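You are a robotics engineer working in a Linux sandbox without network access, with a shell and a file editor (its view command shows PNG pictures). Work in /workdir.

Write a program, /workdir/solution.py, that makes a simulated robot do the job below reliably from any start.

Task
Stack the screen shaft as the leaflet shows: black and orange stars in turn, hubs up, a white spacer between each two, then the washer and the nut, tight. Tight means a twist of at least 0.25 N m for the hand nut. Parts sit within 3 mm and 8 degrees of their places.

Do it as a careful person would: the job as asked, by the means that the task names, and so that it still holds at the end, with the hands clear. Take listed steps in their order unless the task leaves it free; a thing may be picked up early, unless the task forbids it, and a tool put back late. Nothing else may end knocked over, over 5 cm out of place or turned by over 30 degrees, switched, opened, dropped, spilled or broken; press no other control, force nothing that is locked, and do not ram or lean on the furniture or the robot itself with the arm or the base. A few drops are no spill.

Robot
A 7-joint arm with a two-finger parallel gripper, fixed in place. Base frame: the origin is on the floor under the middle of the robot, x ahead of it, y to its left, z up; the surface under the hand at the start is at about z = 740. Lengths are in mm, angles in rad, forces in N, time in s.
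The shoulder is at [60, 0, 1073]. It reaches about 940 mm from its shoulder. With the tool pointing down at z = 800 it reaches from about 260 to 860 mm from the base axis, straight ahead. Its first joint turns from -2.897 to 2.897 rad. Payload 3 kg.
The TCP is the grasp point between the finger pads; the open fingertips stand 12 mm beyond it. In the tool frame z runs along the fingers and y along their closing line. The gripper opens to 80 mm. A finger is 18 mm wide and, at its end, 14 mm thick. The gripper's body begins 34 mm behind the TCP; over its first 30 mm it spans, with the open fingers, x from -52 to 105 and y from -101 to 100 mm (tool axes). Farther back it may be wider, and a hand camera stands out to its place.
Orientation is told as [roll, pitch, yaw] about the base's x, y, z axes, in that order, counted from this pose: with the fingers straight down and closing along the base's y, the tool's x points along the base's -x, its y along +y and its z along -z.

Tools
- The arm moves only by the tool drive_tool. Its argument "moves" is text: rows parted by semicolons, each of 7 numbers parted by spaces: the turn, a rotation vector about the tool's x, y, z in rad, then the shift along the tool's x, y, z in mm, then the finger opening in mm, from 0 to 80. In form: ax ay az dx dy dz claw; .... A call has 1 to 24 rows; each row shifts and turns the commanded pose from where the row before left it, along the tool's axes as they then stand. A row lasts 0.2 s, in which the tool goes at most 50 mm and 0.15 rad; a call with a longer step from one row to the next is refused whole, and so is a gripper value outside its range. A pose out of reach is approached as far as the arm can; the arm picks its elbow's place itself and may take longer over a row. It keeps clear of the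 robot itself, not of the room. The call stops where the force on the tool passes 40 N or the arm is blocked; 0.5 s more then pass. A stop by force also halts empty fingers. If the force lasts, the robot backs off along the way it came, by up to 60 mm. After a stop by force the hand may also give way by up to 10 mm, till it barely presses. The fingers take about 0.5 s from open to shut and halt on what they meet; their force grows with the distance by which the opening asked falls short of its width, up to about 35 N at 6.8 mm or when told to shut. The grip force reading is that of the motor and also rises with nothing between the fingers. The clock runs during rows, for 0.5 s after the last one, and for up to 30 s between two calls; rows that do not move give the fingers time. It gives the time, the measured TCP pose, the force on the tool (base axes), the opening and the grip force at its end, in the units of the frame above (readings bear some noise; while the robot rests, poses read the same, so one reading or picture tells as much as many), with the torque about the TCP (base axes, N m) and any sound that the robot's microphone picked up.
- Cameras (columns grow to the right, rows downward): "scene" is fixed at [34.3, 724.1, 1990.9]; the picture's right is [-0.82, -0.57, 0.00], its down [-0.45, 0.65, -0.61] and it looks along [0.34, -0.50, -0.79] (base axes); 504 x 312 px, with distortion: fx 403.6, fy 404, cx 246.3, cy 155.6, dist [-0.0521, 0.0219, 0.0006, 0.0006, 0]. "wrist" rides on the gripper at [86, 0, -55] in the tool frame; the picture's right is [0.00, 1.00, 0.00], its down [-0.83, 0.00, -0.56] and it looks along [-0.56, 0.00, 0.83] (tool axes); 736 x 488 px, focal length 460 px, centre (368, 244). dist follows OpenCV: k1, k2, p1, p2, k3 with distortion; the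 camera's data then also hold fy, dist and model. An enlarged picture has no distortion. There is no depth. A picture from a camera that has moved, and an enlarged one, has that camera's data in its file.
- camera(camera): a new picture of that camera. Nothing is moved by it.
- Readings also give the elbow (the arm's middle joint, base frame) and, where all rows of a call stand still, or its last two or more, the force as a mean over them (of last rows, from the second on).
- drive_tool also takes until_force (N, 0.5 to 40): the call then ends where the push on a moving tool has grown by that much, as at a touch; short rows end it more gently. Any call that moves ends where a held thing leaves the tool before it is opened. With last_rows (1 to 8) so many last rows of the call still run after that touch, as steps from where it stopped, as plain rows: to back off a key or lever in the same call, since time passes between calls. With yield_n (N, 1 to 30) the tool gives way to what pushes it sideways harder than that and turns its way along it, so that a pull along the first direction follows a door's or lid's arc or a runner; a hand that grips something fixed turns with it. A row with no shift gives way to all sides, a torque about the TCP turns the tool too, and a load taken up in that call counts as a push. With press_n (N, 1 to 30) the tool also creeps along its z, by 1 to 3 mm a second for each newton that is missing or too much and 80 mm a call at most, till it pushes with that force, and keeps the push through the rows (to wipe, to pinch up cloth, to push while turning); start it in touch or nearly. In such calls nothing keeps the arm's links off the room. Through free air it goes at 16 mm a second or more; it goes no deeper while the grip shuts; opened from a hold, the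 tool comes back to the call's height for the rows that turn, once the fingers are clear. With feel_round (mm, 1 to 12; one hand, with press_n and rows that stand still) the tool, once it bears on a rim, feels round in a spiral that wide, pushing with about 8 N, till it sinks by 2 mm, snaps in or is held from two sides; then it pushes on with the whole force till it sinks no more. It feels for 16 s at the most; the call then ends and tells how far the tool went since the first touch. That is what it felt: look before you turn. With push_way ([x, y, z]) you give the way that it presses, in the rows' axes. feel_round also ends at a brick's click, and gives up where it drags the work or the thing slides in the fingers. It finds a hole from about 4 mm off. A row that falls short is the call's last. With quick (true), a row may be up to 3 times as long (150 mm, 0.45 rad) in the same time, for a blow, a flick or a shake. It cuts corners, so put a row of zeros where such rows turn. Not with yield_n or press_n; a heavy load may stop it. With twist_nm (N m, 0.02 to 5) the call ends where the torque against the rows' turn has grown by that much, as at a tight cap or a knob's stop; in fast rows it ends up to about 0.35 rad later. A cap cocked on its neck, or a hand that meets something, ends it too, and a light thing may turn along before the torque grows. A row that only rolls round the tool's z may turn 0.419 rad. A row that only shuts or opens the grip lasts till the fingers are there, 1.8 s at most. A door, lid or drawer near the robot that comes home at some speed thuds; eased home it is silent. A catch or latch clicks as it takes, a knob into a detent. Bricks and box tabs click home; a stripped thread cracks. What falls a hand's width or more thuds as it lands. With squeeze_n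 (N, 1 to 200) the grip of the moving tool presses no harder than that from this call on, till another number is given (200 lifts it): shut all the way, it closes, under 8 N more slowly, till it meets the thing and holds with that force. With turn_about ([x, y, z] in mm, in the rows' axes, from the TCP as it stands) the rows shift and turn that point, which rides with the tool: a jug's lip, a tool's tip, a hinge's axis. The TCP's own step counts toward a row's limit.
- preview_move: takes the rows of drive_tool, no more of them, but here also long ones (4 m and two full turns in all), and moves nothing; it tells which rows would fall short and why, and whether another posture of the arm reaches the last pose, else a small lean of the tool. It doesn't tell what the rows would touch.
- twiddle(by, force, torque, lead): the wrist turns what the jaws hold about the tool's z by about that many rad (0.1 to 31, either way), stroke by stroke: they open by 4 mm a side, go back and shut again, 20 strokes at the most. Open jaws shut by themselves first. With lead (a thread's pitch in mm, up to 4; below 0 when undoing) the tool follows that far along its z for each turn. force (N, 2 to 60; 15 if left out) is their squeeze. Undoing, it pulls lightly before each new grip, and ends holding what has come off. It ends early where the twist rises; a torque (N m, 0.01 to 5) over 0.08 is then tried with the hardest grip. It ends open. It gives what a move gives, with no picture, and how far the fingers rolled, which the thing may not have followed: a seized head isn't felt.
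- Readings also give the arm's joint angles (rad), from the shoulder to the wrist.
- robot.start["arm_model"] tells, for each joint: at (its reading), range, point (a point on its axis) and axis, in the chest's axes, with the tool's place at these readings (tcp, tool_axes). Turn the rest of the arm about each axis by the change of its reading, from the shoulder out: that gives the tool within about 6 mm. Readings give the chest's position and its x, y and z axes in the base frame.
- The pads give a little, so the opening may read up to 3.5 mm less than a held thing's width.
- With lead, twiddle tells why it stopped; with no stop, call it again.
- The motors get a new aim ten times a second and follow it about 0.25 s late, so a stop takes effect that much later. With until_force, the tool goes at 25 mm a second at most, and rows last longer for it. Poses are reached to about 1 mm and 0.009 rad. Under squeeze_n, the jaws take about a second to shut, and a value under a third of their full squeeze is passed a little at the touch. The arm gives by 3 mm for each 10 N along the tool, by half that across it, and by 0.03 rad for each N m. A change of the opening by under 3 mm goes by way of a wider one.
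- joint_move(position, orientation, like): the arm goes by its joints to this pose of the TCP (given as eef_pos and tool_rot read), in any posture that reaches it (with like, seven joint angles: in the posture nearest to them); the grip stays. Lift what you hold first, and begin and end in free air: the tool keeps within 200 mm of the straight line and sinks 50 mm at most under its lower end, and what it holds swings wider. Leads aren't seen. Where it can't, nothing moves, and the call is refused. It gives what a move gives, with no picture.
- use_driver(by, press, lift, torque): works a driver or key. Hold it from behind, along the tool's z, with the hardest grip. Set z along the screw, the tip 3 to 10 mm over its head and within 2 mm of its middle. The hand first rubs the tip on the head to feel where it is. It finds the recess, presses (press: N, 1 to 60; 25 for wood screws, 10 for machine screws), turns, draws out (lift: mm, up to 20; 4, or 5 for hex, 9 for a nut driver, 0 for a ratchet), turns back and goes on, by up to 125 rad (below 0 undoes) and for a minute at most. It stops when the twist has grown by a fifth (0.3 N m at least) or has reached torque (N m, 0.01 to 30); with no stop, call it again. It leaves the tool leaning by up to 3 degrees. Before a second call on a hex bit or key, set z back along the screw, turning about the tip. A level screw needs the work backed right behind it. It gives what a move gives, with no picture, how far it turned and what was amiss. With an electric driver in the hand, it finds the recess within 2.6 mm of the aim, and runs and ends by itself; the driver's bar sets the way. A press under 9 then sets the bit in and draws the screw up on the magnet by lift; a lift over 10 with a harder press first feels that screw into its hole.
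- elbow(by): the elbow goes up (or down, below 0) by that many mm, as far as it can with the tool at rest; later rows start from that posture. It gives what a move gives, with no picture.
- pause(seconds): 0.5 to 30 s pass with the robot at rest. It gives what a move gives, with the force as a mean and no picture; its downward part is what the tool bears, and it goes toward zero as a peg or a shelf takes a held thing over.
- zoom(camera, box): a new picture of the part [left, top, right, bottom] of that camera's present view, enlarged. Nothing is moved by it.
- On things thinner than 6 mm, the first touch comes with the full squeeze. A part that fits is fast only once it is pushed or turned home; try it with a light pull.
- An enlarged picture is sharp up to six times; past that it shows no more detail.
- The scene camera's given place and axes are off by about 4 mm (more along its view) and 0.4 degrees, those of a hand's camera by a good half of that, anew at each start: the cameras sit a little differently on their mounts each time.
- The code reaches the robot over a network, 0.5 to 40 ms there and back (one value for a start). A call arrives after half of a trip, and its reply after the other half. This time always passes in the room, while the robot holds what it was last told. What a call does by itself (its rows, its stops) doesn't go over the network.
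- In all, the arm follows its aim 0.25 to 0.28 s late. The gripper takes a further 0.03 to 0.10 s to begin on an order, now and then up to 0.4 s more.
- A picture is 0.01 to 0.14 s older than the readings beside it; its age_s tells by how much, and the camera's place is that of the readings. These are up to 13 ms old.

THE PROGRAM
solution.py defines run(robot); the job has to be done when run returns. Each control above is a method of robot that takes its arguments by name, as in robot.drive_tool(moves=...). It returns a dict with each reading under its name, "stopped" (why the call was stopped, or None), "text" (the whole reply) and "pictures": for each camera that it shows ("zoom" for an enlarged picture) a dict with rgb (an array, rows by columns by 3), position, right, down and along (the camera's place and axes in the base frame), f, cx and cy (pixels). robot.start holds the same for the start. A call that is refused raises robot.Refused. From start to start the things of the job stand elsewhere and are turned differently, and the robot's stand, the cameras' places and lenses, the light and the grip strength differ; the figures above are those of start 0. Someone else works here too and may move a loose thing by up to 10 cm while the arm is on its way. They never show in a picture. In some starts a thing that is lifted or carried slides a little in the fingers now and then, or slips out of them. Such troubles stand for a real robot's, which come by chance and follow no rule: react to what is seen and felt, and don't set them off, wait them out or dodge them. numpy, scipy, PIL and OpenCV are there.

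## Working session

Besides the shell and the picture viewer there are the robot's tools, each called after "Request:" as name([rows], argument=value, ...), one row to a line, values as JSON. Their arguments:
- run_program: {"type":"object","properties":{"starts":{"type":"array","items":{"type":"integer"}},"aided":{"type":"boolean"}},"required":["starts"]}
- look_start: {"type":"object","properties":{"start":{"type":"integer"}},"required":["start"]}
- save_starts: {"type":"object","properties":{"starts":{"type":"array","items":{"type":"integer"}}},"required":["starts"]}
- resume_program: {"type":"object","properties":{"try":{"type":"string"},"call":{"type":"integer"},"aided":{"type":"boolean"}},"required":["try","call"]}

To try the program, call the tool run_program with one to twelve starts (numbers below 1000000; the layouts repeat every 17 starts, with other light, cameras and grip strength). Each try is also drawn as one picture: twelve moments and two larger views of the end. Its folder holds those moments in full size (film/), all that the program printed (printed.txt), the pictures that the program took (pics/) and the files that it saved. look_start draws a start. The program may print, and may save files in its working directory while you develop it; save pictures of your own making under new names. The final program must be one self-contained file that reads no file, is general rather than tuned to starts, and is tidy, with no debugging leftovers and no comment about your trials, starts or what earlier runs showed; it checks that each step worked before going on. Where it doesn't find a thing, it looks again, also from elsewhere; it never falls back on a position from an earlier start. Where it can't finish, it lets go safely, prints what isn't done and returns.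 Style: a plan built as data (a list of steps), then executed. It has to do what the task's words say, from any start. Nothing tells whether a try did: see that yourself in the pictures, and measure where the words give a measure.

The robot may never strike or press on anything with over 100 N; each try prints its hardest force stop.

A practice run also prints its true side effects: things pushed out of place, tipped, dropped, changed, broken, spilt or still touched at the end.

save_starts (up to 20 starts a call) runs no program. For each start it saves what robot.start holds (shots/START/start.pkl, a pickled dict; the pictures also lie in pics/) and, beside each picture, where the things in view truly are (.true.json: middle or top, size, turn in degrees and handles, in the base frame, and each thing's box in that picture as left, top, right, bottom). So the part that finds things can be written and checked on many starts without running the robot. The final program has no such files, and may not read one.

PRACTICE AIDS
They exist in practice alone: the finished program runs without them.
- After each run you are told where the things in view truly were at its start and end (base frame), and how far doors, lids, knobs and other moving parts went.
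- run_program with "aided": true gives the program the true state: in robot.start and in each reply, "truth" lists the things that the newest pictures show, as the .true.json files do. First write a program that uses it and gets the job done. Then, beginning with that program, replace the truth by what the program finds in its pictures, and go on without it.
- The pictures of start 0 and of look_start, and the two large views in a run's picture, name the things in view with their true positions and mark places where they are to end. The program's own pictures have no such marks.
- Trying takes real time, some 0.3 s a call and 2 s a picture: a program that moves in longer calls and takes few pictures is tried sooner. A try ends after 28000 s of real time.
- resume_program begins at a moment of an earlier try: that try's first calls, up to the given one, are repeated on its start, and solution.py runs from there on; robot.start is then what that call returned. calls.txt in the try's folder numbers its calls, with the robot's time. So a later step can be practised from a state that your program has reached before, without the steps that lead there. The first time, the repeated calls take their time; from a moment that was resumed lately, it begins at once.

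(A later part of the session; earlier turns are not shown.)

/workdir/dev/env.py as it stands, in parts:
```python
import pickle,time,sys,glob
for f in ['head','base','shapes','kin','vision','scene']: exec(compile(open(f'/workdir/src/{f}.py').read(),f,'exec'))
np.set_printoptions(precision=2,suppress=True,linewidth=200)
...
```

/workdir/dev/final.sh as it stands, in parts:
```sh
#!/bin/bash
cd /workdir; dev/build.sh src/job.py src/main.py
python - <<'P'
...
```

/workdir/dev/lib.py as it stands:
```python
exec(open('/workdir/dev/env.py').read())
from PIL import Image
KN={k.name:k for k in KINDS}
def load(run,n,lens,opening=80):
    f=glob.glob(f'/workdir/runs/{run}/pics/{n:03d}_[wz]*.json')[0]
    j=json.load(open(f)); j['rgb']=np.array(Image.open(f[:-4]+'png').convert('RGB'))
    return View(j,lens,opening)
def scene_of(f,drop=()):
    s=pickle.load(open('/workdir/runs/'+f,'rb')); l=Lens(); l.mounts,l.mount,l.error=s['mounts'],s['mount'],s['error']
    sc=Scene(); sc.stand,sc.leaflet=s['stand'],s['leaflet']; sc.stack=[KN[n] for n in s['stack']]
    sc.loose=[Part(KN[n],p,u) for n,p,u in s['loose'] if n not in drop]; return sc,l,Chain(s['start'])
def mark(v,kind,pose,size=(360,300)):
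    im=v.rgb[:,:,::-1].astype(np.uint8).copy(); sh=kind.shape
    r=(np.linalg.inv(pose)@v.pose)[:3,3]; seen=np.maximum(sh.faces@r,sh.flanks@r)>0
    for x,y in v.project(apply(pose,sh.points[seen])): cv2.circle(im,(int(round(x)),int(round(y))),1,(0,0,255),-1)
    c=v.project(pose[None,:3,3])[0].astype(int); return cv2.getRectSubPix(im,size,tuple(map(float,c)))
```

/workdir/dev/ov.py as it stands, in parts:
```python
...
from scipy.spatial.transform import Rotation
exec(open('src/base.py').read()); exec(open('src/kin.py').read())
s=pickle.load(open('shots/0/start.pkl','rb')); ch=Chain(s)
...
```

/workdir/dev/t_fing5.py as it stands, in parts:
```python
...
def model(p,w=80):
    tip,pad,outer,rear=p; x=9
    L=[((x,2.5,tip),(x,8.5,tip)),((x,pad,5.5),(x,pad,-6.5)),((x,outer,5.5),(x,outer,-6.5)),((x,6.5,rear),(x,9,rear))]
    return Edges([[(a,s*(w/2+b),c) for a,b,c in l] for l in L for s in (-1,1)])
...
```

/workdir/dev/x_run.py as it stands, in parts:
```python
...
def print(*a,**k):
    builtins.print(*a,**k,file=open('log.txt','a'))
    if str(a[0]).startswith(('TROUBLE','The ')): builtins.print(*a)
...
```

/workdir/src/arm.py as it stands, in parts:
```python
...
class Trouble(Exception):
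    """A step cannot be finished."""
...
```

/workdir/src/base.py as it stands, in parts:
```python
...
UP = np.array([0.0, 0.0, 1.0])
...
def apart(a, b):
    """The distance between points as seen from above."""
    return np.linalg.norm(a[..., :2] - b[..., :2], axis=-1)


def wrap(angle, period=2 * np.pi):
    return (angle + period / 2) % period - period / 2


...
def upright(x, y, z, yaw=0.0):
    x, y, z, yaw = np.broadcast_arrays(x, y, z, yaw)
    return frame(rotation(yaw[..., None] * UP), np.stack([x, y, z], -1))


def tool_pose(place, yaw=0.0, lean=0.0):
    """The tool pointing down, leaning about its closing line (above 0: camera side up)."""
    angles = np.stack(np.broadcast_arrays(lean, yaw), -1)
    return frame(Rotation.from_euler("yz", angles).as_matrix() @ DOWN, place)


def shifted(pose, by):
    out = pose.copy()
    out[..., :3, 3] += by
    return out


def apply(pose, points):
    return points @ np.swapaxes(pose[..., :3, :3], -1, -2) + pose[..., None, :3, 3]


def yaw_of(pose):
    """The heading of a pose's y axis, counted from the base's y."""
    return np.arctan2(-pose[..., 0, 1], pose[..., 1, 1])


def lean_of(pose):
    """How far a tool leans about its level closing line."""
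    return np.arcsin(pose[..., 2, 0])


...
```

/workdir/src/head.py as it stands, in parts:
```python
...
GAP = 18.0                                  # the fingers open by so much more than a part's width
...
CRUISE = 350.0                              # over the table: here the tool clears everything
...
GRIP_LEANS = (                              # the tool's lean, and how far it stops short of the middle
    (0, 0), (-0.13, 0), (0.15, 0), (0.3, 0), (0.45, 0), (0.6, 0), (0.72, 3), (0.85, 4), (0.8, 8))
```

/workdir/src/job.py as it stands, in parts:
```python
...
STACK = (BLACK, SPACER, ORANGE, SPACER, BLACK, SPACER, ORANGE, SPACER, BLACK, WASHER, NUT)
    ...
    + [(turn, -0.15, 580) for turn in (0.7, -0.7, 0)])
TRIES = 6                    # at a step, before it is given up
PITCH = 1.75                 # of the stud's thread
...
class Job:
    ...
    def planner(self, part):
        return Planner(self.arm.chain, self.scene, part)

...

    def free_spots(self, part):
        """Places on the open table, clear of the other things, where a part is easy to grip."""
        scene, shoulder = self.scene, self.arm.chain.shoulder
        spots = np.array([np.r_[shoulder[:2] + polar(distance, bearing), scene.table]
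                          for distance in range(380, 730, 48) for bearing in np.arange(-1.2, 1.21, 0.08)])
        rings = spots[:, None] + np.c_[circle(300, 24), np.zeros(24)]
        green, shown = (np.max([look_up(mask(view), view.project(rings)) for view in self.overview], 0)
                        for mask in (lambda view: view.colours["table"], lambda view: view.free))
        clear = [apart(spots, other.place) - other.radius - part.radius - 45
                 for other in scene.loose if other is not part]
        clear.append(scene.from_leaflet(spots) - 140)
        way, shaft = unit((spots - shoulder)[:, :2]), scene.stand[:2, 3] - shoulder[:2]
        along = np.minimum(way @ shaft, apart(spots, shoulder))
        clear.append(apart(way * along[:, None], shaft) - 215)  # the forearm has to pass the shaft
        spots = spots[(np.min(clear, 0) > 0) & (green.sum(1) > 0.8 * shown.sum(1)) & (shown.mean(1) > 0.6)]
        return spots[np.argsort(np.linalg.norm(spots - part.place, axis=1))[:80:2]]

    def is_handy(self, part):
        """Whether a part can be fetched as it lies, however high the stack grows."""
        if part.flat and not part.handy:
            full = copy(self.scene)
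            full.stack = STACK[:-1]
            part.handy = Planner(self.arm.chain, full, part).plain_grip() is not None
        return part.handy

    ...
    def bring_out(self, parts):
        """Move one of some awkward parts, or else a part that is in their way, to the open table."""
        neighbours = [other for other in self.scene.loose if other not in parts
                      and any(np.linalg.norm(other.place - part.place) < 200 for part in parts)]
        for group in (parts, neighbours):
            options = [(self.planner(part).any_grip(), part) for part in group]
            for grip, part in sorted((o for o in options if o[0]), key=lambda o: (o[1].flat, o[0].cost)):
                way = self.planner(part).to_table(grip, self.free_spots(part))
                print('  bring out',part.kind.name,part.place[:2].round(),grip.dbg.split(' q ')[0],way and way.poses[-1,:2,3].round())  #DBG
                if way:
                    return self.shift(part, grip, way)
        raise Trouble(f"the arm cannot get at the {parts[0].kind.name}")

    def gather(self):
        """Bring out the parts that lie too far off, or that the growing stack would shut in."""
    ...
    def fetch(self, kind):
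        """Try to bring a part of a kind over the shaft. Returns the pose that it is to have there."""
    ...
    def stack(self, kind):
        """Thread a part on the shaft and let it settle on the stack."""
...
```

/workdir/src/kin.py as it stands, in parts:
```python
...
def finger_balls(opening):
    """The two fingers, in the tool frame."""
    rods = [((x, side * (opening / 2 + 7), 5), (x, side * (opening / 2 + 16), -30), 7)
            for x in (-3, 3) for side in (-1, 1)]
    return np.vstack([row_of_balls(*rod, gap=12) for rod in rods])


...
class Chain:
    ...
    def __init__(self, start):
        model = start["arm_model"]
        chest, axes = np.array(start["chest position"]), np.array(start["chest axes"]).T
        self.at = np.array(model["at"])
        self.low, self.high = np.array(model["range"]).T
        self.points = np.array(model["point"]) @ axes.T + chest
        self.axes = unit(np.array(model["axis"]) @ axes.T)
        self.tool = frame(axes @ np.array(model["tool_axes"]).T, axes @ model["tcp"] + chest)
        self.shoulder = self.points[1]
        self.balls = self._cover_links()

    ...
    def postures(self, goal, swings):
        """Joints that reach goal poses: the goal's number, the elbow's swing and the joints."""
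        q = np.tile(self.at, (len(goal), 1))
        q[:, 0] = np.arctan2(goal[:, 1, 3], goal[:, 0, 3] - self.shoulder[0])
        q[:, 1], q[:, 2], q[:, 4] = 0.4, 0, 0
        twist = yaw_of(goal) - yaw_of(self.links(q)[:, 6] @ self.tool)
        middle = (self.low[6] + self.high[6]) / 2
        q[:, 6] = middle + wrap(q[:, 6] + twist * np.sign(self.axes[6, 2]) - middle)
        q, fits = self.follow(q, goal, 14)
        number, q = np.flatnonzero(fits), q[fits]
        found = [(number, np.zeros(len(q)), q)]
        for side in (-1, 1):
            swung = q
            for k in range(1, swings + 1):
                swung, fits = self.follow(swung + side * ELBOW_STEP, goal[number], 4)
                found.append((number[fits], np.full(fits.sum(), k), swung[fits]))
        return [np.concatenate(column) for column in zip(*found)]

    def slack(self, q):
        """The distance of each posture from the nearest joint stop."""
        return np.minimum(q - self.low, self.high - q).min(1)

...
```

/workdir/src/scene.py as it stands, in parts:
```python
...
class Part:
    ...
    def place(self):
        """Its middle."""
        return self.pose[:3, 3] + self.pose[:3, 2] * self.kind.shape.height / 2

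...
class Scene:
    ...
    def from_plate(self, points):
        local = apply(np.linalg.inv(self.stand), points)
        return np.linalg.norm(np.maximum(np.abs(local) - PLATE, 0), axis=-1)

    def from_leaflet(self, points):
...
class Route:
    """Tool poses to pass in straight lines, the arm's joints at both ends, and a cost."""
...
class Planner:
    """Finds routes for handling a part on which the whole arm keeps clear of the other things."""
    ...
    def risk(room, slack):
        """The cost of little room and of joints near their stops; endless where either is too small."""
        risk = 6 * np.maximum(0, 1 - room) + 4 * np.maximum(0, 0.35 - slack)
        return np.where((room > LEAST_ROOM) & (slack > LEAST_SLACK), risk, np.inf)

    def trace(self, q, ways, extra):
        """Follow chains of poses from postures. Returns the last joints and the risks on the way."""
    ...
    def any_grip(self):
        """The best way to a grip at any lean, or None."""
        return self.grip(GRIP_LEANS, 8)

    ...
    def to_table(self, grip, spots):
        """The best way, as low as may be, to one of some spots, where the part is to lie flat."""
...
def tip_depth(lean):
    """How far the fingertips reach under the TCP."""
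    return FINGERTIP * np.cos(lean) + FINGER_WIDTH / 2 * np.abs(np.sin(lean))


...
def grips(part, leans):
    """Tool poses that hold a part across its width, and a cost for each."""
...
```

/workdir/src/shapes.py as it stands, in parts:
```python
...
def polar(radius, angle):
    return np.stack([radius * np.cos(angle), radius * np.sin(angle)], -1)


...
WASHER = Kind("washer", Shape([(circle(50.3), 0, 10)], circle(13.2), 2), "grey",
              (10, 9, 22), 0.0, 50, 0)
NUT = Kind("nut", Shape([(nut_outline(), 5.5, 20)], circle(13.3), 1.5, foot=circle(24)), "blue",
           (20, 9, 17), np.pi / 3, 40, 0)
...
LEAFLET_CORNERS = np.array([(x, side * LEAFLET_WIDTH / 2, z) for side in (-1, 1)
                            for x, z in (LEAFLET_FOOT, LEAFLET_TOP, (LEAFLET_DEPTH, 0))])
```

```bash
cd /workdir; sed -n '/^class Planner/,$p' src/scene.py | sed -n 1,75p | grep -v DBG; cat > /tmp/t.py <<'E'
exec(open("/workdir/dev/lib.py").read())
sc,l,ch=scene_of('038_start83/trouble.pkl')
print(sc.leaflet[:2,3],np.degrees(yaw_of(sc.leaflet)))
part=[p for p in sc.loose if p.kind is WASHER][0]; print(part.place,[(p.kind.name[:2],p.place[:2].round().tolist()) for p in sc.loose])
pl=Planner(ch,sc,part)
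for flat in (True,False):
    part.flat=flat; t=time.time(); g=pl.any_grip(); print(flat,g and g.dbg,time.time()-t)
part.flat=True
goals,costs=grips(part,GRIP_LEANS); n,sw,q=ch.postures(goals,8); f=finger_balls(68)
room=pl.room(q,goals[n],f); sl=ch.slack(q); k=np.argsort(-np.where(sl>.06,room,-9))[:12]
for i in k: print('room %.2f slack %.2f sw %d yaw %.2f lean %.2f'%(room[i],sl[i],sw[i],yaw_of(goals[n[i]]),lean_of(goals[n[i]])),q[i])
E
python /tmp/t.py
```

```text
class Planner:
    """Finds routes for handling a part on which the whole arm keeps clear of the other things."""

    def __init__(self, chain, scene, part):
        self.chain, self.scene, self.part = chain, scene, part
        self.others = [other for other in scene.loose if other is not part and (
            part.flat or apart(other.place, part.place) > other.radius + part.radius)]

    def room(self, q, poses, extra):
        """How clear the arm stands, with some more balls in the tool frame."""
        centres, radii = self.chain.cover(q)
        heights = centres[..., 2] - radii - self.scene.table
        rooms = [heights.min(1) / 6]
        for limit, parts in ((LEAFLET_TOP[1] + 40, ()), (50, self.others)):
            low = heights.min(0) < limit
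            rooms.append(self.scene.room(np.concatenate([centres[:, low], apply(poses, extra[:, :3])], 1),
                                         np.r_[radii[low], extra[:, 3]], parts))
        return np.min(rooms, 0)

    @staticmethod
    def risk(room, slack):
        """The cost of little room and of joints near their stops; endless where either is too small."""
        risk = 6 * np.maximum(0, 1 - room) + 4 * np.maximum(0, 0.35 - slack)
        return np.where((room > LEAST_ROOM) & (slack > LEAST_SLACK), risk, np.inf)

    def trace(self, q, ways, extra):
        """Follow chains of poses from postures. Returns the last joints and the risks on the way."""
        room, slack = np.full(len(q), np.inf), np.full(len(q), np.inf)
        for start, end in zip(ways.swapaxes(0, 1), ways.swapaxes(0, 1)[1:]):
            count = int(np.abs(pose_error(start, end) * (30, 30, 30, 5, 5, 5)).max()) + 1
            for share in np.arange(1, count + 1) / count:
                poses = between(start, end, share)
                q, fits = self.chain.follow(q, poses, 3)
                room = np.minimum(room, self.room(q, poses, extra))
                slack = np.minimum(slack, np.where(fits, self.chain.slack(q), 0))
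        return q, self.risk(room, slack)

    def grip(self, leans, swings):
        """The best way straight down from the cruising height to a grip; None if there is none."""
        goals, costs = grips(self.part, leans)
        number, swing, q = self.chain.postures(goals, swings)
        if not len(q):
            return None
        fingers, ends = finger_balls(self.part.kind.width + GAP), goals[number]
        turned = np.abs(q[:, 6] - (self.chain.low[6] + self.chain.high[6]) / 2)
        costs = costs[number] + 0.12 * swing + 0.05 * turned
        at_end = self.risk(self.room(q, ends, fingers), self.chain.slack(q))
        order, best = np.argsort(costs + at_end), None
        for few in (order[:30], order[30:400]):
            if not len(few) or (costs + at_end)[few[0]] >= (best.cost - 0.1 if best else np.inf):
                break
            tops = shifted(ends[few], np.outer(self.scene.table + CRUISE - ends[few, 2, 3], UP))
            ways = np.stack([ends[few], tops], 1)
            at_top, risks = self.trace(q[few], ways, fingers)
            totals = costs[few] + np.maximum(risks, at_end[few])
            k = totals.argmin()
            if totals[k] < (best.cost if best else np.inf):
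                best = Route(ways[k, ::-1], at_top[k], q[few[k]], totals[k])
        return best

    def plain_grip(self):
        """A good way to a grip with which the part can go on the shaft, or None."""
        for leans in [GRIP_LEANS[:1]] + [GRIP_LEANS[1:5]] * (self.part.kind not in (WASHER, NUT)):
            route = self.grip(leans, 3)
            if route and route.cost < 1.5:
                return route
        return None

    def any_grip(self):
        """The best way to a grip at any lean, or None."""
        return self.grip(GRIP_LEANS, 8)

    def length_over_parts(self, ways):
[870.06 -37.62] -7.8599915323457
[801.1   46.09 745.33] [('bl', [528.0, 157.0]), ('bl', [651.0, -338.0]), ('or', [640.0, -141.0]), ('or', [587.0, 425.0]), ('sp', [791.0, -166.0]), ('sp', [789.0, -237.0]), ('sp', [786.0, -334.0]), ('wa', [801.0, 46.0]), ('sp', [610.0, 286.0]), ('bl', [418.0, 314.0]), ('nu', [471.0, 586.0])]
True None 2.497735023498535
False None 2.3697423934936523
room 0.07 slack 0.11 sw 6 yaw 0.79 lean 0.30 [ 0.53  1.62 -1.31  0.72  1.15  1.54 -0.94]
room 0.07 slack 0.19 sw 5 yaw 0.79 lean 0.30 [ 0.51  1.54 -1.11  0.73  0.95  1.47 -0.91]
room 0.04 slack 0.27 sw 4 yaw 0.79 lean 0.30 [ 0.46  1.46 -0.91  0.75  0.74  1.41 -0.88]
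room -0.01 slack 0.10 sw 7 yaw 1.32 lean 0.30 [ 0.74  1.62 -1.33  1.02  1.18  1.34 -1.53]
room -0.01 slack 0.20 sw 6 yaw 1.32 lean 0.30 [ 0.71  1.52 -1.17  1.04  1.    1.26 -1.5 ]
room -0.01 slack 0.30 sw 5 yaw 1.32 lean 0.30 [ 0.66  1.43 -1.01  1.05  0.81  1.19 -1.45]
room -0.01 slack 0.39 sw 4 yaw 1.32 lean 0.30 [ 0.6   1.34 -0.84  1.07  0.62  1.13 -1.39]
room -0.02 slack 0.52 sw 0 yaw 1.49 lean 0.60 [ 0.28  1.21 -0.15  1.   -0.47  1.17 -1.05]
room -0.02 slack 0.52 sw 1 yaw 1.49 lean 0.60 [ 0.15  1.2   0.07  0.98 -0.69  1.23 -0.98]
room -0.02 slack 0.50 sw 2 yaw 1.49 lean 0.60 [ 0.03  1.23  0.3   0.96 -0.91  1.3  -0.92]
room -0.02 slack 0.49 sw 1 yaw 1.49 lean 0.60 [ 0.4   1.23 -0.37  1.01 -0.24  1.14 -1.13]
room -0.02 slack 0.44 sw 2 yaw 1.49 lean 0.60 [ 0.51  1.28 -0.57  1.01 -0.02  1.12 -1.22]
```

```bash
cd /workdir; cp -r src bak/src_038; python - <<'E'
def sub(f,a,b):
    s=open(f).read(); assert s.count(a)==1,(f,a,s.count(a)); open(f,'w').write(s.replace(a,b))
def cut(f,a,b,new):
    s=open(f).read(); i=s.index(a); j=s.index(b,i) if b else len(s); open(f,'w').write(s[:i]+new+s[j:])
S,J='src/scene.py','src/job.py'
cut(S,'    def grip(self, leans, swings):','    def length_over_parts','''    def descents(self, goals, costs, opening, swings, count):
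        """Ways straight down from the cruising height to tool poses: the best first, no two alike."""
        number, swing, q = self.chain.postures(goals, swings)
        if not len(q):
            return []
        fingers, ends = finger_balls(opening), goals[number]
        turned = np.abs(q[:, 6] - (self.chain.low[6] + self.chain.high[6]) / 2)
        costs = costs[number] + 0.12 * swing + 0.05 * turned
        at_end = self.risk(self.room(q, ends, fingers), self.chain.slack(q))
        few = np.argsort(costs + at_end)[:count]
        q, ends = q[few], ends[few]
        tops = shifted(ends, np.outer(self.scene.table + CRUISE - ends[:, 2, 3], UP))
        at_top, risks = self.trace(q, np.stack([ends, tops], 1), fingers)
        totals, routes = costs[few] + np.maximum(risks, at_end[few]), []
        for k in np.argsort(totals)[:np.isfinite(totals).sum()]:
            if all(np.abs(q[k] - route.last_joints).max() > 0.4 for route in routes):
                routes.append(Route(np.stack([tops[k], ends[k]]), at_top[k], q[k], totals[k]))
                routes[-1].dbg='room %.2f slack %.2f swing %d cost %.2f yaw %.2f lean %.2f q %s'%(self.dbg[0][k],self.dbg[1][k],swing[few][k],totals[k],yaw_of(ends[k]),lean_of(ends[k]),q[k].round(2))  #DBG
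        return routes

    def plain_grip(self):
        """A good way to a grip with which the part can go on the shaft, or None."""
        for leans in [GRIP_LEANS[:1]] + [GRIP_LEANS[1:5]] * (self.part.kind not in (WASHER, NUT)):
            routes = self.descents(*grips(self.part, leans), self.part.kind.width + GAP, 3, 60)
            if routes and routes[0].cost < 1.5:
                return routes[0]
        return None

    def any_grips(self):
        """The best few ways to a grip at any lean."""
        return self.descents(*grips(self.part, GRIP_LEANS), self.part.kind.width + GAP, 8, 300)[:5]

''')
sub(J,'''    def free_spots(self, part):
        """Places on the open table, clear of the other things, where a part is easy to grip."""''','''    def free_spots(self, part, awkward):
        """Places on the open table, well clear of the awkward parts, where a part is easy to grip."""''')
sub(J,'''        clear = [apart(spots, other.place) - other.radius - part.radius - 45
                 for other in scene.loose if other is not part]
''','''        clear = [apart(spots, other.place) - (NEAR if other in awkward else other.radius + part.radius + 45)
                 for other in scene.loose if other is not part]
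''')
cut(J,"        neighbours = [other","        raise Trouble(f\"the arm cannot get at",'''        neighbours = [other for other in self.scene.loose if other not in parts
                      and any(apart(other.place, part.place) < NEAR - 10 for part in parts)]
        for group in (parts, neighbours):
            options = [(grip, part) for part in group for grip in self.planner(part).any_grips()]
            for grip, part in sorted(options, key=lambda option: (option[1].flat, option[0].cost)):
                way = self.planner(part).to_table(grip, self.free_spots(part, parts))
                print('  bring out',part.kind.name,part.place[:2].round(),grip.dbg.split(' q ')[0],way and way.poses[-1,:2,3].round())  #DBG
                if way:
                    return self.shift(part, grip, way)
''')
sub(J,"TRIES = 6 ","NEAR = 200.0                 # a part so near to another may be in the hand's way\nTRIES = 6 ")
E
cat > dev/sim.py <<'E'
exec(open("/workdir/dev/lib.py").read())
for f in ['arm','job']: exec(compile(open(f'/workdir/src/{f}.py').read(),f,'exec'))
import builtins,copy as cp
LOG=[]
def print(*a,**k): LOG.append(' '.join(map(str,a)))
class Sim(Job):
    def __init__(s,run):
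        s.scene,l,ch=scene_of(run+'/state00.pkl'); s.arm=type('A',(),{'chain':ch})(); s.lost_at=None; s.load=None
        s.overview=[load(run,int(g.split('/')[-1][:3]),l,80) for g in sorted(glob.glob(f'/workdir/runs/{run}/pics/*_wrist.png'))[1:4]]
        s.events=[]
    def snap(s,part): s.events.append(([cp.copy(p) for p in s.scene.loose],s.scene.loose.index(part),list(s.scene.stack)))
    def shift(s,part,grip,way):
        s.snap(part); spot=way.poses[-1]@np.linalg.inv(grip.poses[-1])@part.pose
        s.scene.loose.remove(part); s.scene.loose.append(Part(part.kind,spot))
    def pick(s,part,grip): s.snap(part); s.scene.loose.remove(part); return True
    def carry(s,poses): return True
    def drag(s,part,*a):
        s.scene.loose.remove(part); s.scene.loose.append(Part(part.kind,shifted(part.pose,a[-1])))
    def all(s):
        s.gather()
        for k in STACK[len(s.scene.stack):]:
            for _ in range(12):
                if s.fetch(k) is not None: break
            else: raise Trouble('loop')
            s.scene.stack.append(k)
E
cat > /tmp/t.py <<'E'
exec(open("/workdir/dev/sim.py").read())
for run in ('038_start64','038_start81'):
    t=time.time(); s=Sim(run)
    try: s.gather()
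    except Trouble as e: print('TROUBLE',e)
    builtins.print('\n'.join(LOG),time.time()-t); LOG.clear()
E
python /tmp/t.py
```

```text
  bring out nut [737. 405.] room 7.44 slack 0.62 swing 0 cost 0.61 yaw 1.04 lean -0.13 [666. 380.]
  bring out washer [800.  89.] room 1.33 slack 0.76 swing 2 cost 1.31 yaw -0.00 lean -0.13 [403. 256.]
  bring out spacer [ 855. -348.] room 0.87 slack 0.31 swing 5 cost 7.15 yaw 3.03 lean 0.80 None
  bring out spacer [ 855. -348.] room 0.91 slack 0.15 swing 6 cost 7.42 yaw -3.08 lean 0.72 [608. 284.] 23.30724000930786
  bring out nut [737. 406.] room 7.43 slack 0.62 swing 0 cost 0.61 yaw 1.04 lean -0.13 [667. 380.]
  bring out washer [800.  90.] room 1.11 slack 0.78 swing 1 cost 1.76 yaw -0.00 lean -0.13 [587. 223.]
  bring out spacer [ 716. -298.] room 4.06 slack 0.81 swing 0 cost 0.00 yaw 0.32 lean 0.00 [ 675. -260.]
  bring out spacer [ 743. -203.] room 1.60 slack 0.84 swing 0 cost 0.00 yaw 0.44 lean 0.00 [ 598. -472.]
TROUBLE the arm cannot get at the spacer 37.58885955810547
```

```bash
cd /workdir; cat > /tmp/t.py <<'E'
exec(open("/workdir/dev/lib.py").read())
for run in ('038_start81','032_start30'):
    sc,l,ch=scene_of(run+'/state00.pkl'); part=min(sc.loose,key=lambda p:apart(p.place,np.array([855,-348])))
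    print(sc.leaflet[:2,3],np.degrees(yaw_of(sc.leaflet)),part.place, apply(sc.leaflet,LEAFLET_CORNERS)[:3].round())
    pl=Planner(ch,sc,part); f=finger_balls(62)
    for lean,short in ((0.45,0),(0.45,8),(0.6,0),(0.6,8),(0.8,0),(0.8,8)):
        yaws=np.pi+np.radians(np.arange(-60,61,10)); yaws=yaws
        pl_=np.c_[part.place[:2]+short*polar(1,yaws),0*yaws+sc.table+2.5+tip_depth(lean)]
        g=tool_pose(pl_,yaws,lean+0*yaws); n,sw,q=ch.postures(g,8); room=pl.room(q,g[n],f); sl=ch.slack(q)
        s=''
        for k in range(len(yaws)):
            m=(n==k)
            if not m.any(): s+='    --     '; continue
            i=np.flatnonzero(m)[np.argmax(np.minimum(room[m]/4,sl[m]))]; j=np.minimum(q[i]-ch.low,ch.high-q[i]).argmin()
            s+=' %4.1f/%.2fj%d'%(room[i],sl[i],j)
        print(lean,short,s)
E
python /tmp/t.py
```

```text
[853.09 -95.29] 3.8824725617682185 [ 856.15 -347.98  747.58] [[ 867. -304.  748.]
 [1015. -294. 1007.]
 [1065. -290.  740.]]
0.45 0     --         --         --      -0.4/0.20j1  0.0/0.16j1    --         --         --         --         --         --         --         --     
0.45 8     --      -0.6/0.18j1 -0.6/-0.10j1 -0.2/0.02j1  0.0/0.33j1  0.1/0.15j6  0.3/0.10j6    --         --         --         --         --         --     
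0.6 0     --      -0.6/0.28j1 -0.6/-0.08j1 -0.2/-0.04j1  0.0/0.34j1  0.0/0.07j6  0.1/0.05j6  0.3/-0.16j6    --         --         --         --         --     
0.6 8  -0.6/0.28j1 -0.6/0.34j1 -0.4/-0.02j1 -0.0/0.03j1  0.1/0.38j6  0.1/0.06j6  0.3/0.13j6  0.5/-0.06j1    --         --         --         --         --     
0.8 0  -0.6/0.26j1 -0.6/0.29j1 -0.5/0.05j1 -0.1/0.11j6  0.0/0.32j1  0.0/0.08j6  0.1/0.09j6  0.3/-0.15j1  0.5/-0.50j6    --         --         --         --     
0.8 8  -0.6/0.31j1 -0.6/0.33j1 -0.3/0.15j1  0.0/0.36j1  0.0/0.33j6  0.2/0.05j6  0.3/0.11j1  0.5/-0.11j6  0.7/-0.42j6    --         --         --         --     
[856.42 -98.23] 3.5850647004882563 [ 854.93 -347.78  748.  ] [[ 869. -307.  748.]
 [1017. -298. 1007.]
 [1067. -294.  740.]]
0.45 0     --         --         --      -0.3/0.09j1 -0.0/0.24j1  0.0/0.17j6    --         --         --         --         --         --         --     
0.45 8     --      -0.6/0.25j1 -0.5/-0.10j1 -0.1/0.01j1  0.0/0.35j1  0.2/0.14j6  0.4/0.11j6    --         --         --         --         --         --     
0.6 0  -0.6/0.17j1 -0.6/0.30j1 -0.5/-0.08j1 -0.1/0.02j1 -0.0/0.35j1  0.0/0.05j6  0.2/0.11j6  0.4/-0.09j6    --         --         --         --         --     
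0.6 8  -0.6/0.30j1 -0.6/0.36j1 -0.3/-0.02j1 -0.0/0.40j1  0.0/0.36j6  0.2/0.14j6  0.4/0.12j6  0.6/-0.04j1    --         --         --         --         --     
0.8 0  -0.6/0.27j1 -0.6/0.30j1 -0.4/0.05j1 -0.1/0.33j1 -0.0/0.30j6  0.0/0.04j6  0.2/0.07j6  0.4/-0.14j6  0.5/0.21j1    --         --         --         --     
0.8 8  -0.6/0.31j1 -0.6/0.33j1 -0.2/0.15j1 -0.0/0.37j1  0.1/0.29j6  0.2/0.10j6  0.4/0.13j6  0.6/-0.12j6  0.8/0.27j1    --         --         --         --     
```

```bash
cd /workdir; python - <<'E'
def sub(f,a,b):
    s=open(f).read(); assert s.count(a)==1,(f,a,s.count(a)); open(f,'w').write(s.replace(a,b))
K='src/kin.py'
sub(K,'''        middle = (self.low[6] + self.high[6]) / 2
        q[:, 6] = middle + wrap(q[:, 6] + twist * np.sign(self.axes[6, 2]) - middle)
''','''        q[:, 6] += twist * np.sign(self.axes[6, 2])
''')
sub(K,'''        return [np.concatenate(column) for column in zip(*found)]
''','''        number, swing, q = (np.concatenate(column) for column in zip(*found))
        return number, swing, self.middle + wrap(q - self.middle)
''')
sub(K,'''        self.low, self.high = np.array(model["range"]).T
''','''        self.low, self.high = np.array(model["range"]).T
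        self.middle = (self.low + self.high) / 2
''')
sub('src/scene.py',"(self.chain.low[6] + self.chain.high[6]) / 2)","self.chain.middle[6])")
E
cat > dev/mc.py <<'E'
import os; os.environ['OMP_NUM_THREADS']=os.environ['OPENBLAS_NUM_THREADS']='1'
exec(open("/workdir/dev/sim.py").read())
from multiprocessing import Pool
N=int(sys.argv[1]); SEED=int(sys.argv[2])
def f(run):
    rng=np.random.default_rng([SEED,int(run.split('start')[1])]); LOG.clear(); t=time.time(); s=Sim(run); out=[]
    try: s.all()
    except Trouble as e: builtins.print(run,'BASE FAIL',e,'\n'.join(LOG),flush=True); return
    ev=list(s.events); t=time.time()-t; worst=max(float(x.split('cost ')[1].split()[0]) for x in LOG if 'cost ' in x)
    fails=[]
    for i in range(N):
        loose,k,stack=ev[rng.integers(len(ev))]; sc=s.scene; sc.loose=[cp.copy(p) for p in loose]; sc.stack=list(stack); p=sc.loose[k]
        for _ in range(100):
            d=np.r_[polar(rng.uniform(50,100),rng.uniform(0,2*np.pi)),0]; q=(p.place+d)[None]
            if sc.from_leaflet(q)>p.radius+5 and sc.from_plate(q)>p.radius+5 and all(apart(q,o.place)>o.radius+p.radius+5 for o in sc.loose if o is not p): break
        p.pose=shifted(p.pose,d)@upright(0,0,0,rng.uniform(-.5,.5)); p.handy=False; keep=[cp.copy(x) for x in sc.loose]
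        try:
            if not s.is_handy(p): s.gather()
        except Trouble as e:
            fails.append((p.kind.name,p.place[:2].round().tolist(),'r%d'%apart(p.place,s.arm.chain.shoulder),(p.place-sc.stand[:3,3])[:2].round().tolist(),len(stack),str(e)[-8:]))
            pickle.dump((run,[(x.kind.name,x.pose,x.handy) for x in keep],k,len(stack)),open(f'/tmp/mc/{run}_{SEED}_{i}.pkl','wb'))
    builtins.print(run,'ok %d approaches %.0fs worst %.1f'%(len(ev),t,worst),fails,flush=True)
os.makedirs('/tmp/mc',exist_ok=True)
runs={}
for d in sorted(glob.glob('/workdir/runs/03[278]_*')): runs.setdefault(int(d.split('start')[1])%17,[]).append(d.split('/')[-1])
with Pool(2) as p: p.map(f,[v[-1-SEED%len(v)] for k,v in sorted(runs.items())],1)
E
python /tmp/t.py | cut -c1-160 | sed -n 2,7p; (time python dev/mc.py 25 0) > /tmp/mc0.txt 2>&1 &
sleep 560; cat /tmp/mc0.txt
```

```text
 [1015. -294. 1007.]
 [1065. -290.  740.]]
0.45 0     --         --         --      -0.4/0.20j1  0.0/0.16j1    --         --         --         --         --         --         --         --     
0.45 8     --      -0.6/0.18j1 -0.6/-0.10j1 -0.2/0.02j1  0.0/0.33j1  0.1/0.15j6  0.3/0.10j6    --         --         --         --         --         --     
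0.6 0     --      -0.6/0.28j1 -0.6/-0.08j1 -0.2/-0.04j1  0.0/0.34j1  0.0/0.07j6  0.1/0.05j6  0.3/-0.00j6    --         --         --         --         --     
0.6 8  -0.6/0.28j1 -0.6/0.34j1 -0.4/-0.02j1 -0.0/0.03j1  0.1/0.38j6  0.1/0.06j6  0.3/0.13j6  0.5/0.13j6    --         --         --         --         --     
038_start51 ok 13 approaches 40s worst 1.4 []
038_start86 ok 14 approaches 50s worst 2.7 []
038_start87 ok 14 approaches 44s worst 0.8 []
038_start72 ok 15 approaches 62s worst 4.2 []
038_start71 ok 16 approaches 72s worst 3.4 [('spacer', [960.0, -367.0], 'r972', [321.0, -316.0], 0, 'e spacer'), ('nut', [891.0, 394.0], 'r919', [251.0, 444.0], 0, ' the nut')]
037_start39 ok 14 approaches 51s worst 1.7 []
038_start57 ok 14 approaches 47s worst 2.0 [('spacer', [843.0, -439.0], 'r897', [253.0, -339.0], 0, 'e spacer')]
```

```bash
cd /workdir; cat /tmp/mc0.txt | tail -60; pgrep -af mc.py; wc -l src/*.py
```

```text
038_start51 ok 13 approaches 40s worst 1.4 []
038_start86 ok 14 approaches 50s worst 2.7 []
038_start87 ok 14 approaches 44s worst 0.8 []
038_start72 ok 15 approaches 62s worst 4.2 []
038_start71 ok 16 approaches 72s worst 3.4 [('spacer', [960.0, -367.0], 'r972', [321.0, -316.0], 0, 'e spacer'), ('nut', [891.0, 394.0], 'r919', [251.0, 444.0], 0, ' the nut')]
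037_start39 ok 14 approaches 51s worst 1.7 []
038_start57 ok 14 approaches 47s worst 2.0 [('spacer', [843.0, -439.0], 'r897', [253.0, -339.0], 0, 'e spacer')]
  104 src/arm.py
   82 src/base.py
   37 src/head.py
  428 src/job.py
  111 src/kin.py
   21 src/main.py
  311 src/scene.py
  116 src/shapes.py
  454 src/vision.py
 1664 total
```

```bash
cd /workdir; cat src/arm.py
```

```text
# ---------------------------------------------------------------- moving

class Trouble(Exception):
    """A step cannot be finished."""


class Arm:
    """The robot's controls, in terms of poses."""

    def __init__(self, robot):
        self.robot, self.chain = robot, Chain(robot.start)
        self.claw, self.lens = OPEN, Lens()
        self.picture_size = np.array(robot.start["pictures"]["wrist"]["rgb"].shape[1::-1])
        self.note(robot.start, settled=True)

    def note(self, reply, settled=False):
        """Take in a reply. Returns whether its call ran to the end."""
        turn = Rotation.from_euler("xyz", reply["tool_rot"]).as_matrix() @ DOWN
        self.pose, self.joints = frame(turn, reply["eef_pos"]), np.array(reply["joint angles"])
        self.reply, self.opening = reply, reply["grip_width"]
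        ended = not reply["stopped"] and "out of reach" not in reply["text"]
        if settled or not ended:
            self.aim = self.pose
        self.log()  #DBG
        return ended

    def log(self):  #DBG
        r=self.reply; x=[l for l in r['text'].split('\n') if not l.startswith(('time','eef_pos','tool_rot','wrist_force','ft_torque','grip_','joint','elbow','chest','mean force','stops so','stopped','fingers rolled','strokes'))]  #DBG
        if VERBOSE or x or (r['stopped'] and 'as was asked' not in r['stopped']): print('   t',r['time'],r['eef_pos'],'err',(pose_error(self.aim,self.pose)*1000).round(1).tolist(),'F',r['wrist_force'],'T',r['ft_torque'],'w',r['grip_width'],r['stopped'],x)  #DBG

    def drive(self, rows, **options):
        text = "; ".join(" ".join(f"{v:.5f}" for v in (*row, self.claw)) for row in rows)
        return self.note(self.robot.drive_tool(moves=text, **options))

    def glide(self, goal, step=45.0, rest=2, **options):
        """Go straight to a pose. Returns whether nothing stopped the tool."""
        start, error = self.aim, pose_error(self.aim, goal)
        count = int(max(1000 * np.linalg.norm(error[:3]) / step, np.linalg.norm(error[3:]) / 0.14)) + 1
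        poses = between(start, goal, np.linspace(0, 1, count + 1)[:, None])
        steps = np.linalg.inv(poses[:-1]) @ poses[1:]
        rows = np.c_[Rotation.from_matrix(steps[:, :3, :3]).as_rotvec(), steps[:, :3, 3]]
        rows = np.vstack([rows, np.zeros((rest, 6))])
        self.aim = goal
        if all(self.drive(rows[k:k + 24], **options) for k in range(0, len(rows), 24)):
            return True
        if "lies on the row's line" in self.reply["text"]:
            self.aim = between(start, goal, pose_error(start, self.pose) @ error / (error @ error))
        return False

    def rise_to(self, z):
        return self.aim[2, 3] > z - 1 or self.glide(shifted(self.aim, (z - self.aim[2, 3]) * UP))

    def swing_to(self, pose, joints):
        """Go by the joints to a pose in free air."""
        angles = Rotation.from_matrix(pose[:3, :3] @ DOWN).as_euler("xyz")
        try:
            reply = self.robot.joint_move(position=pose[:3, 3].tolist(), orientation=angles.tolist(),
                                          like=joints.tolist())
        except self.robot.Refused:
            print('   refused')  #DBG
            return False
        self.aim = pose
        return self.note(reply)

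    def jaws(self, opening):
        self.claw = min(opening, OPEN)
        self.drive(np.zeros((1, 6)))

    def press(self, **options):
        """Press downwards for a moment, giving way."""
        self.drive(np.zeros((6, 6)), push_way=(-UP @ self.aim[:3, :3]).round(3).tolist(), **options)
        self.aim = self.pose

    def twiddle(self, angle):
        """Screw on what the fingers hold. Returns whether the twist rose."""
        self.note(self.robot.twiddle(by=angle, force=15, torque=TIGHTEN, lead=PITCH), settled=True)
        self.claw = self.opening
        return "twist" in (self.reply["stopped"] or "")

    def twist(self, torque):
        """Grip and turn clockwise in small steps till a torque is felt. Returns the last one felt."""
        self.jaws(0)
        for _ in range(16):
            self.drive([(0, 0, 0.007, 0, 0, 0)] + [(0,) * 6] * 2)
            print('   twist',self.reply['ft_torque'][2],end='')  #DBG
            if self.reply["ft_torque"][2] > torque:
                break
        self.aim = self.pose
        return self.reply["ft_torque"][2]

    def holds(self, kind):
        return self.claw == 0 and kind.width - 5 < self.opening < kind.width + 8

    def look(self):
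        picture = self.robot.camera(camera="wrist")["pictures"]["wrist"]
        self.lens.note(self.pose, picture)
        return View(picture, self.lens, self.opening)

    def look_closer(self, pixel):
        """An enlarged picture of what the hand camera shows round a pixel."""
        half = self.picture_size // 6
        pixel = np.clip(pixel, half, self.picture_size - half)
        box = np.r_[pixel - half, pixel + half].astype(int).tolist()
        return View(self.robot.zoom(camera="wrist", box=box)["pictures"]["zoom"], self.lens, self.opening)
```

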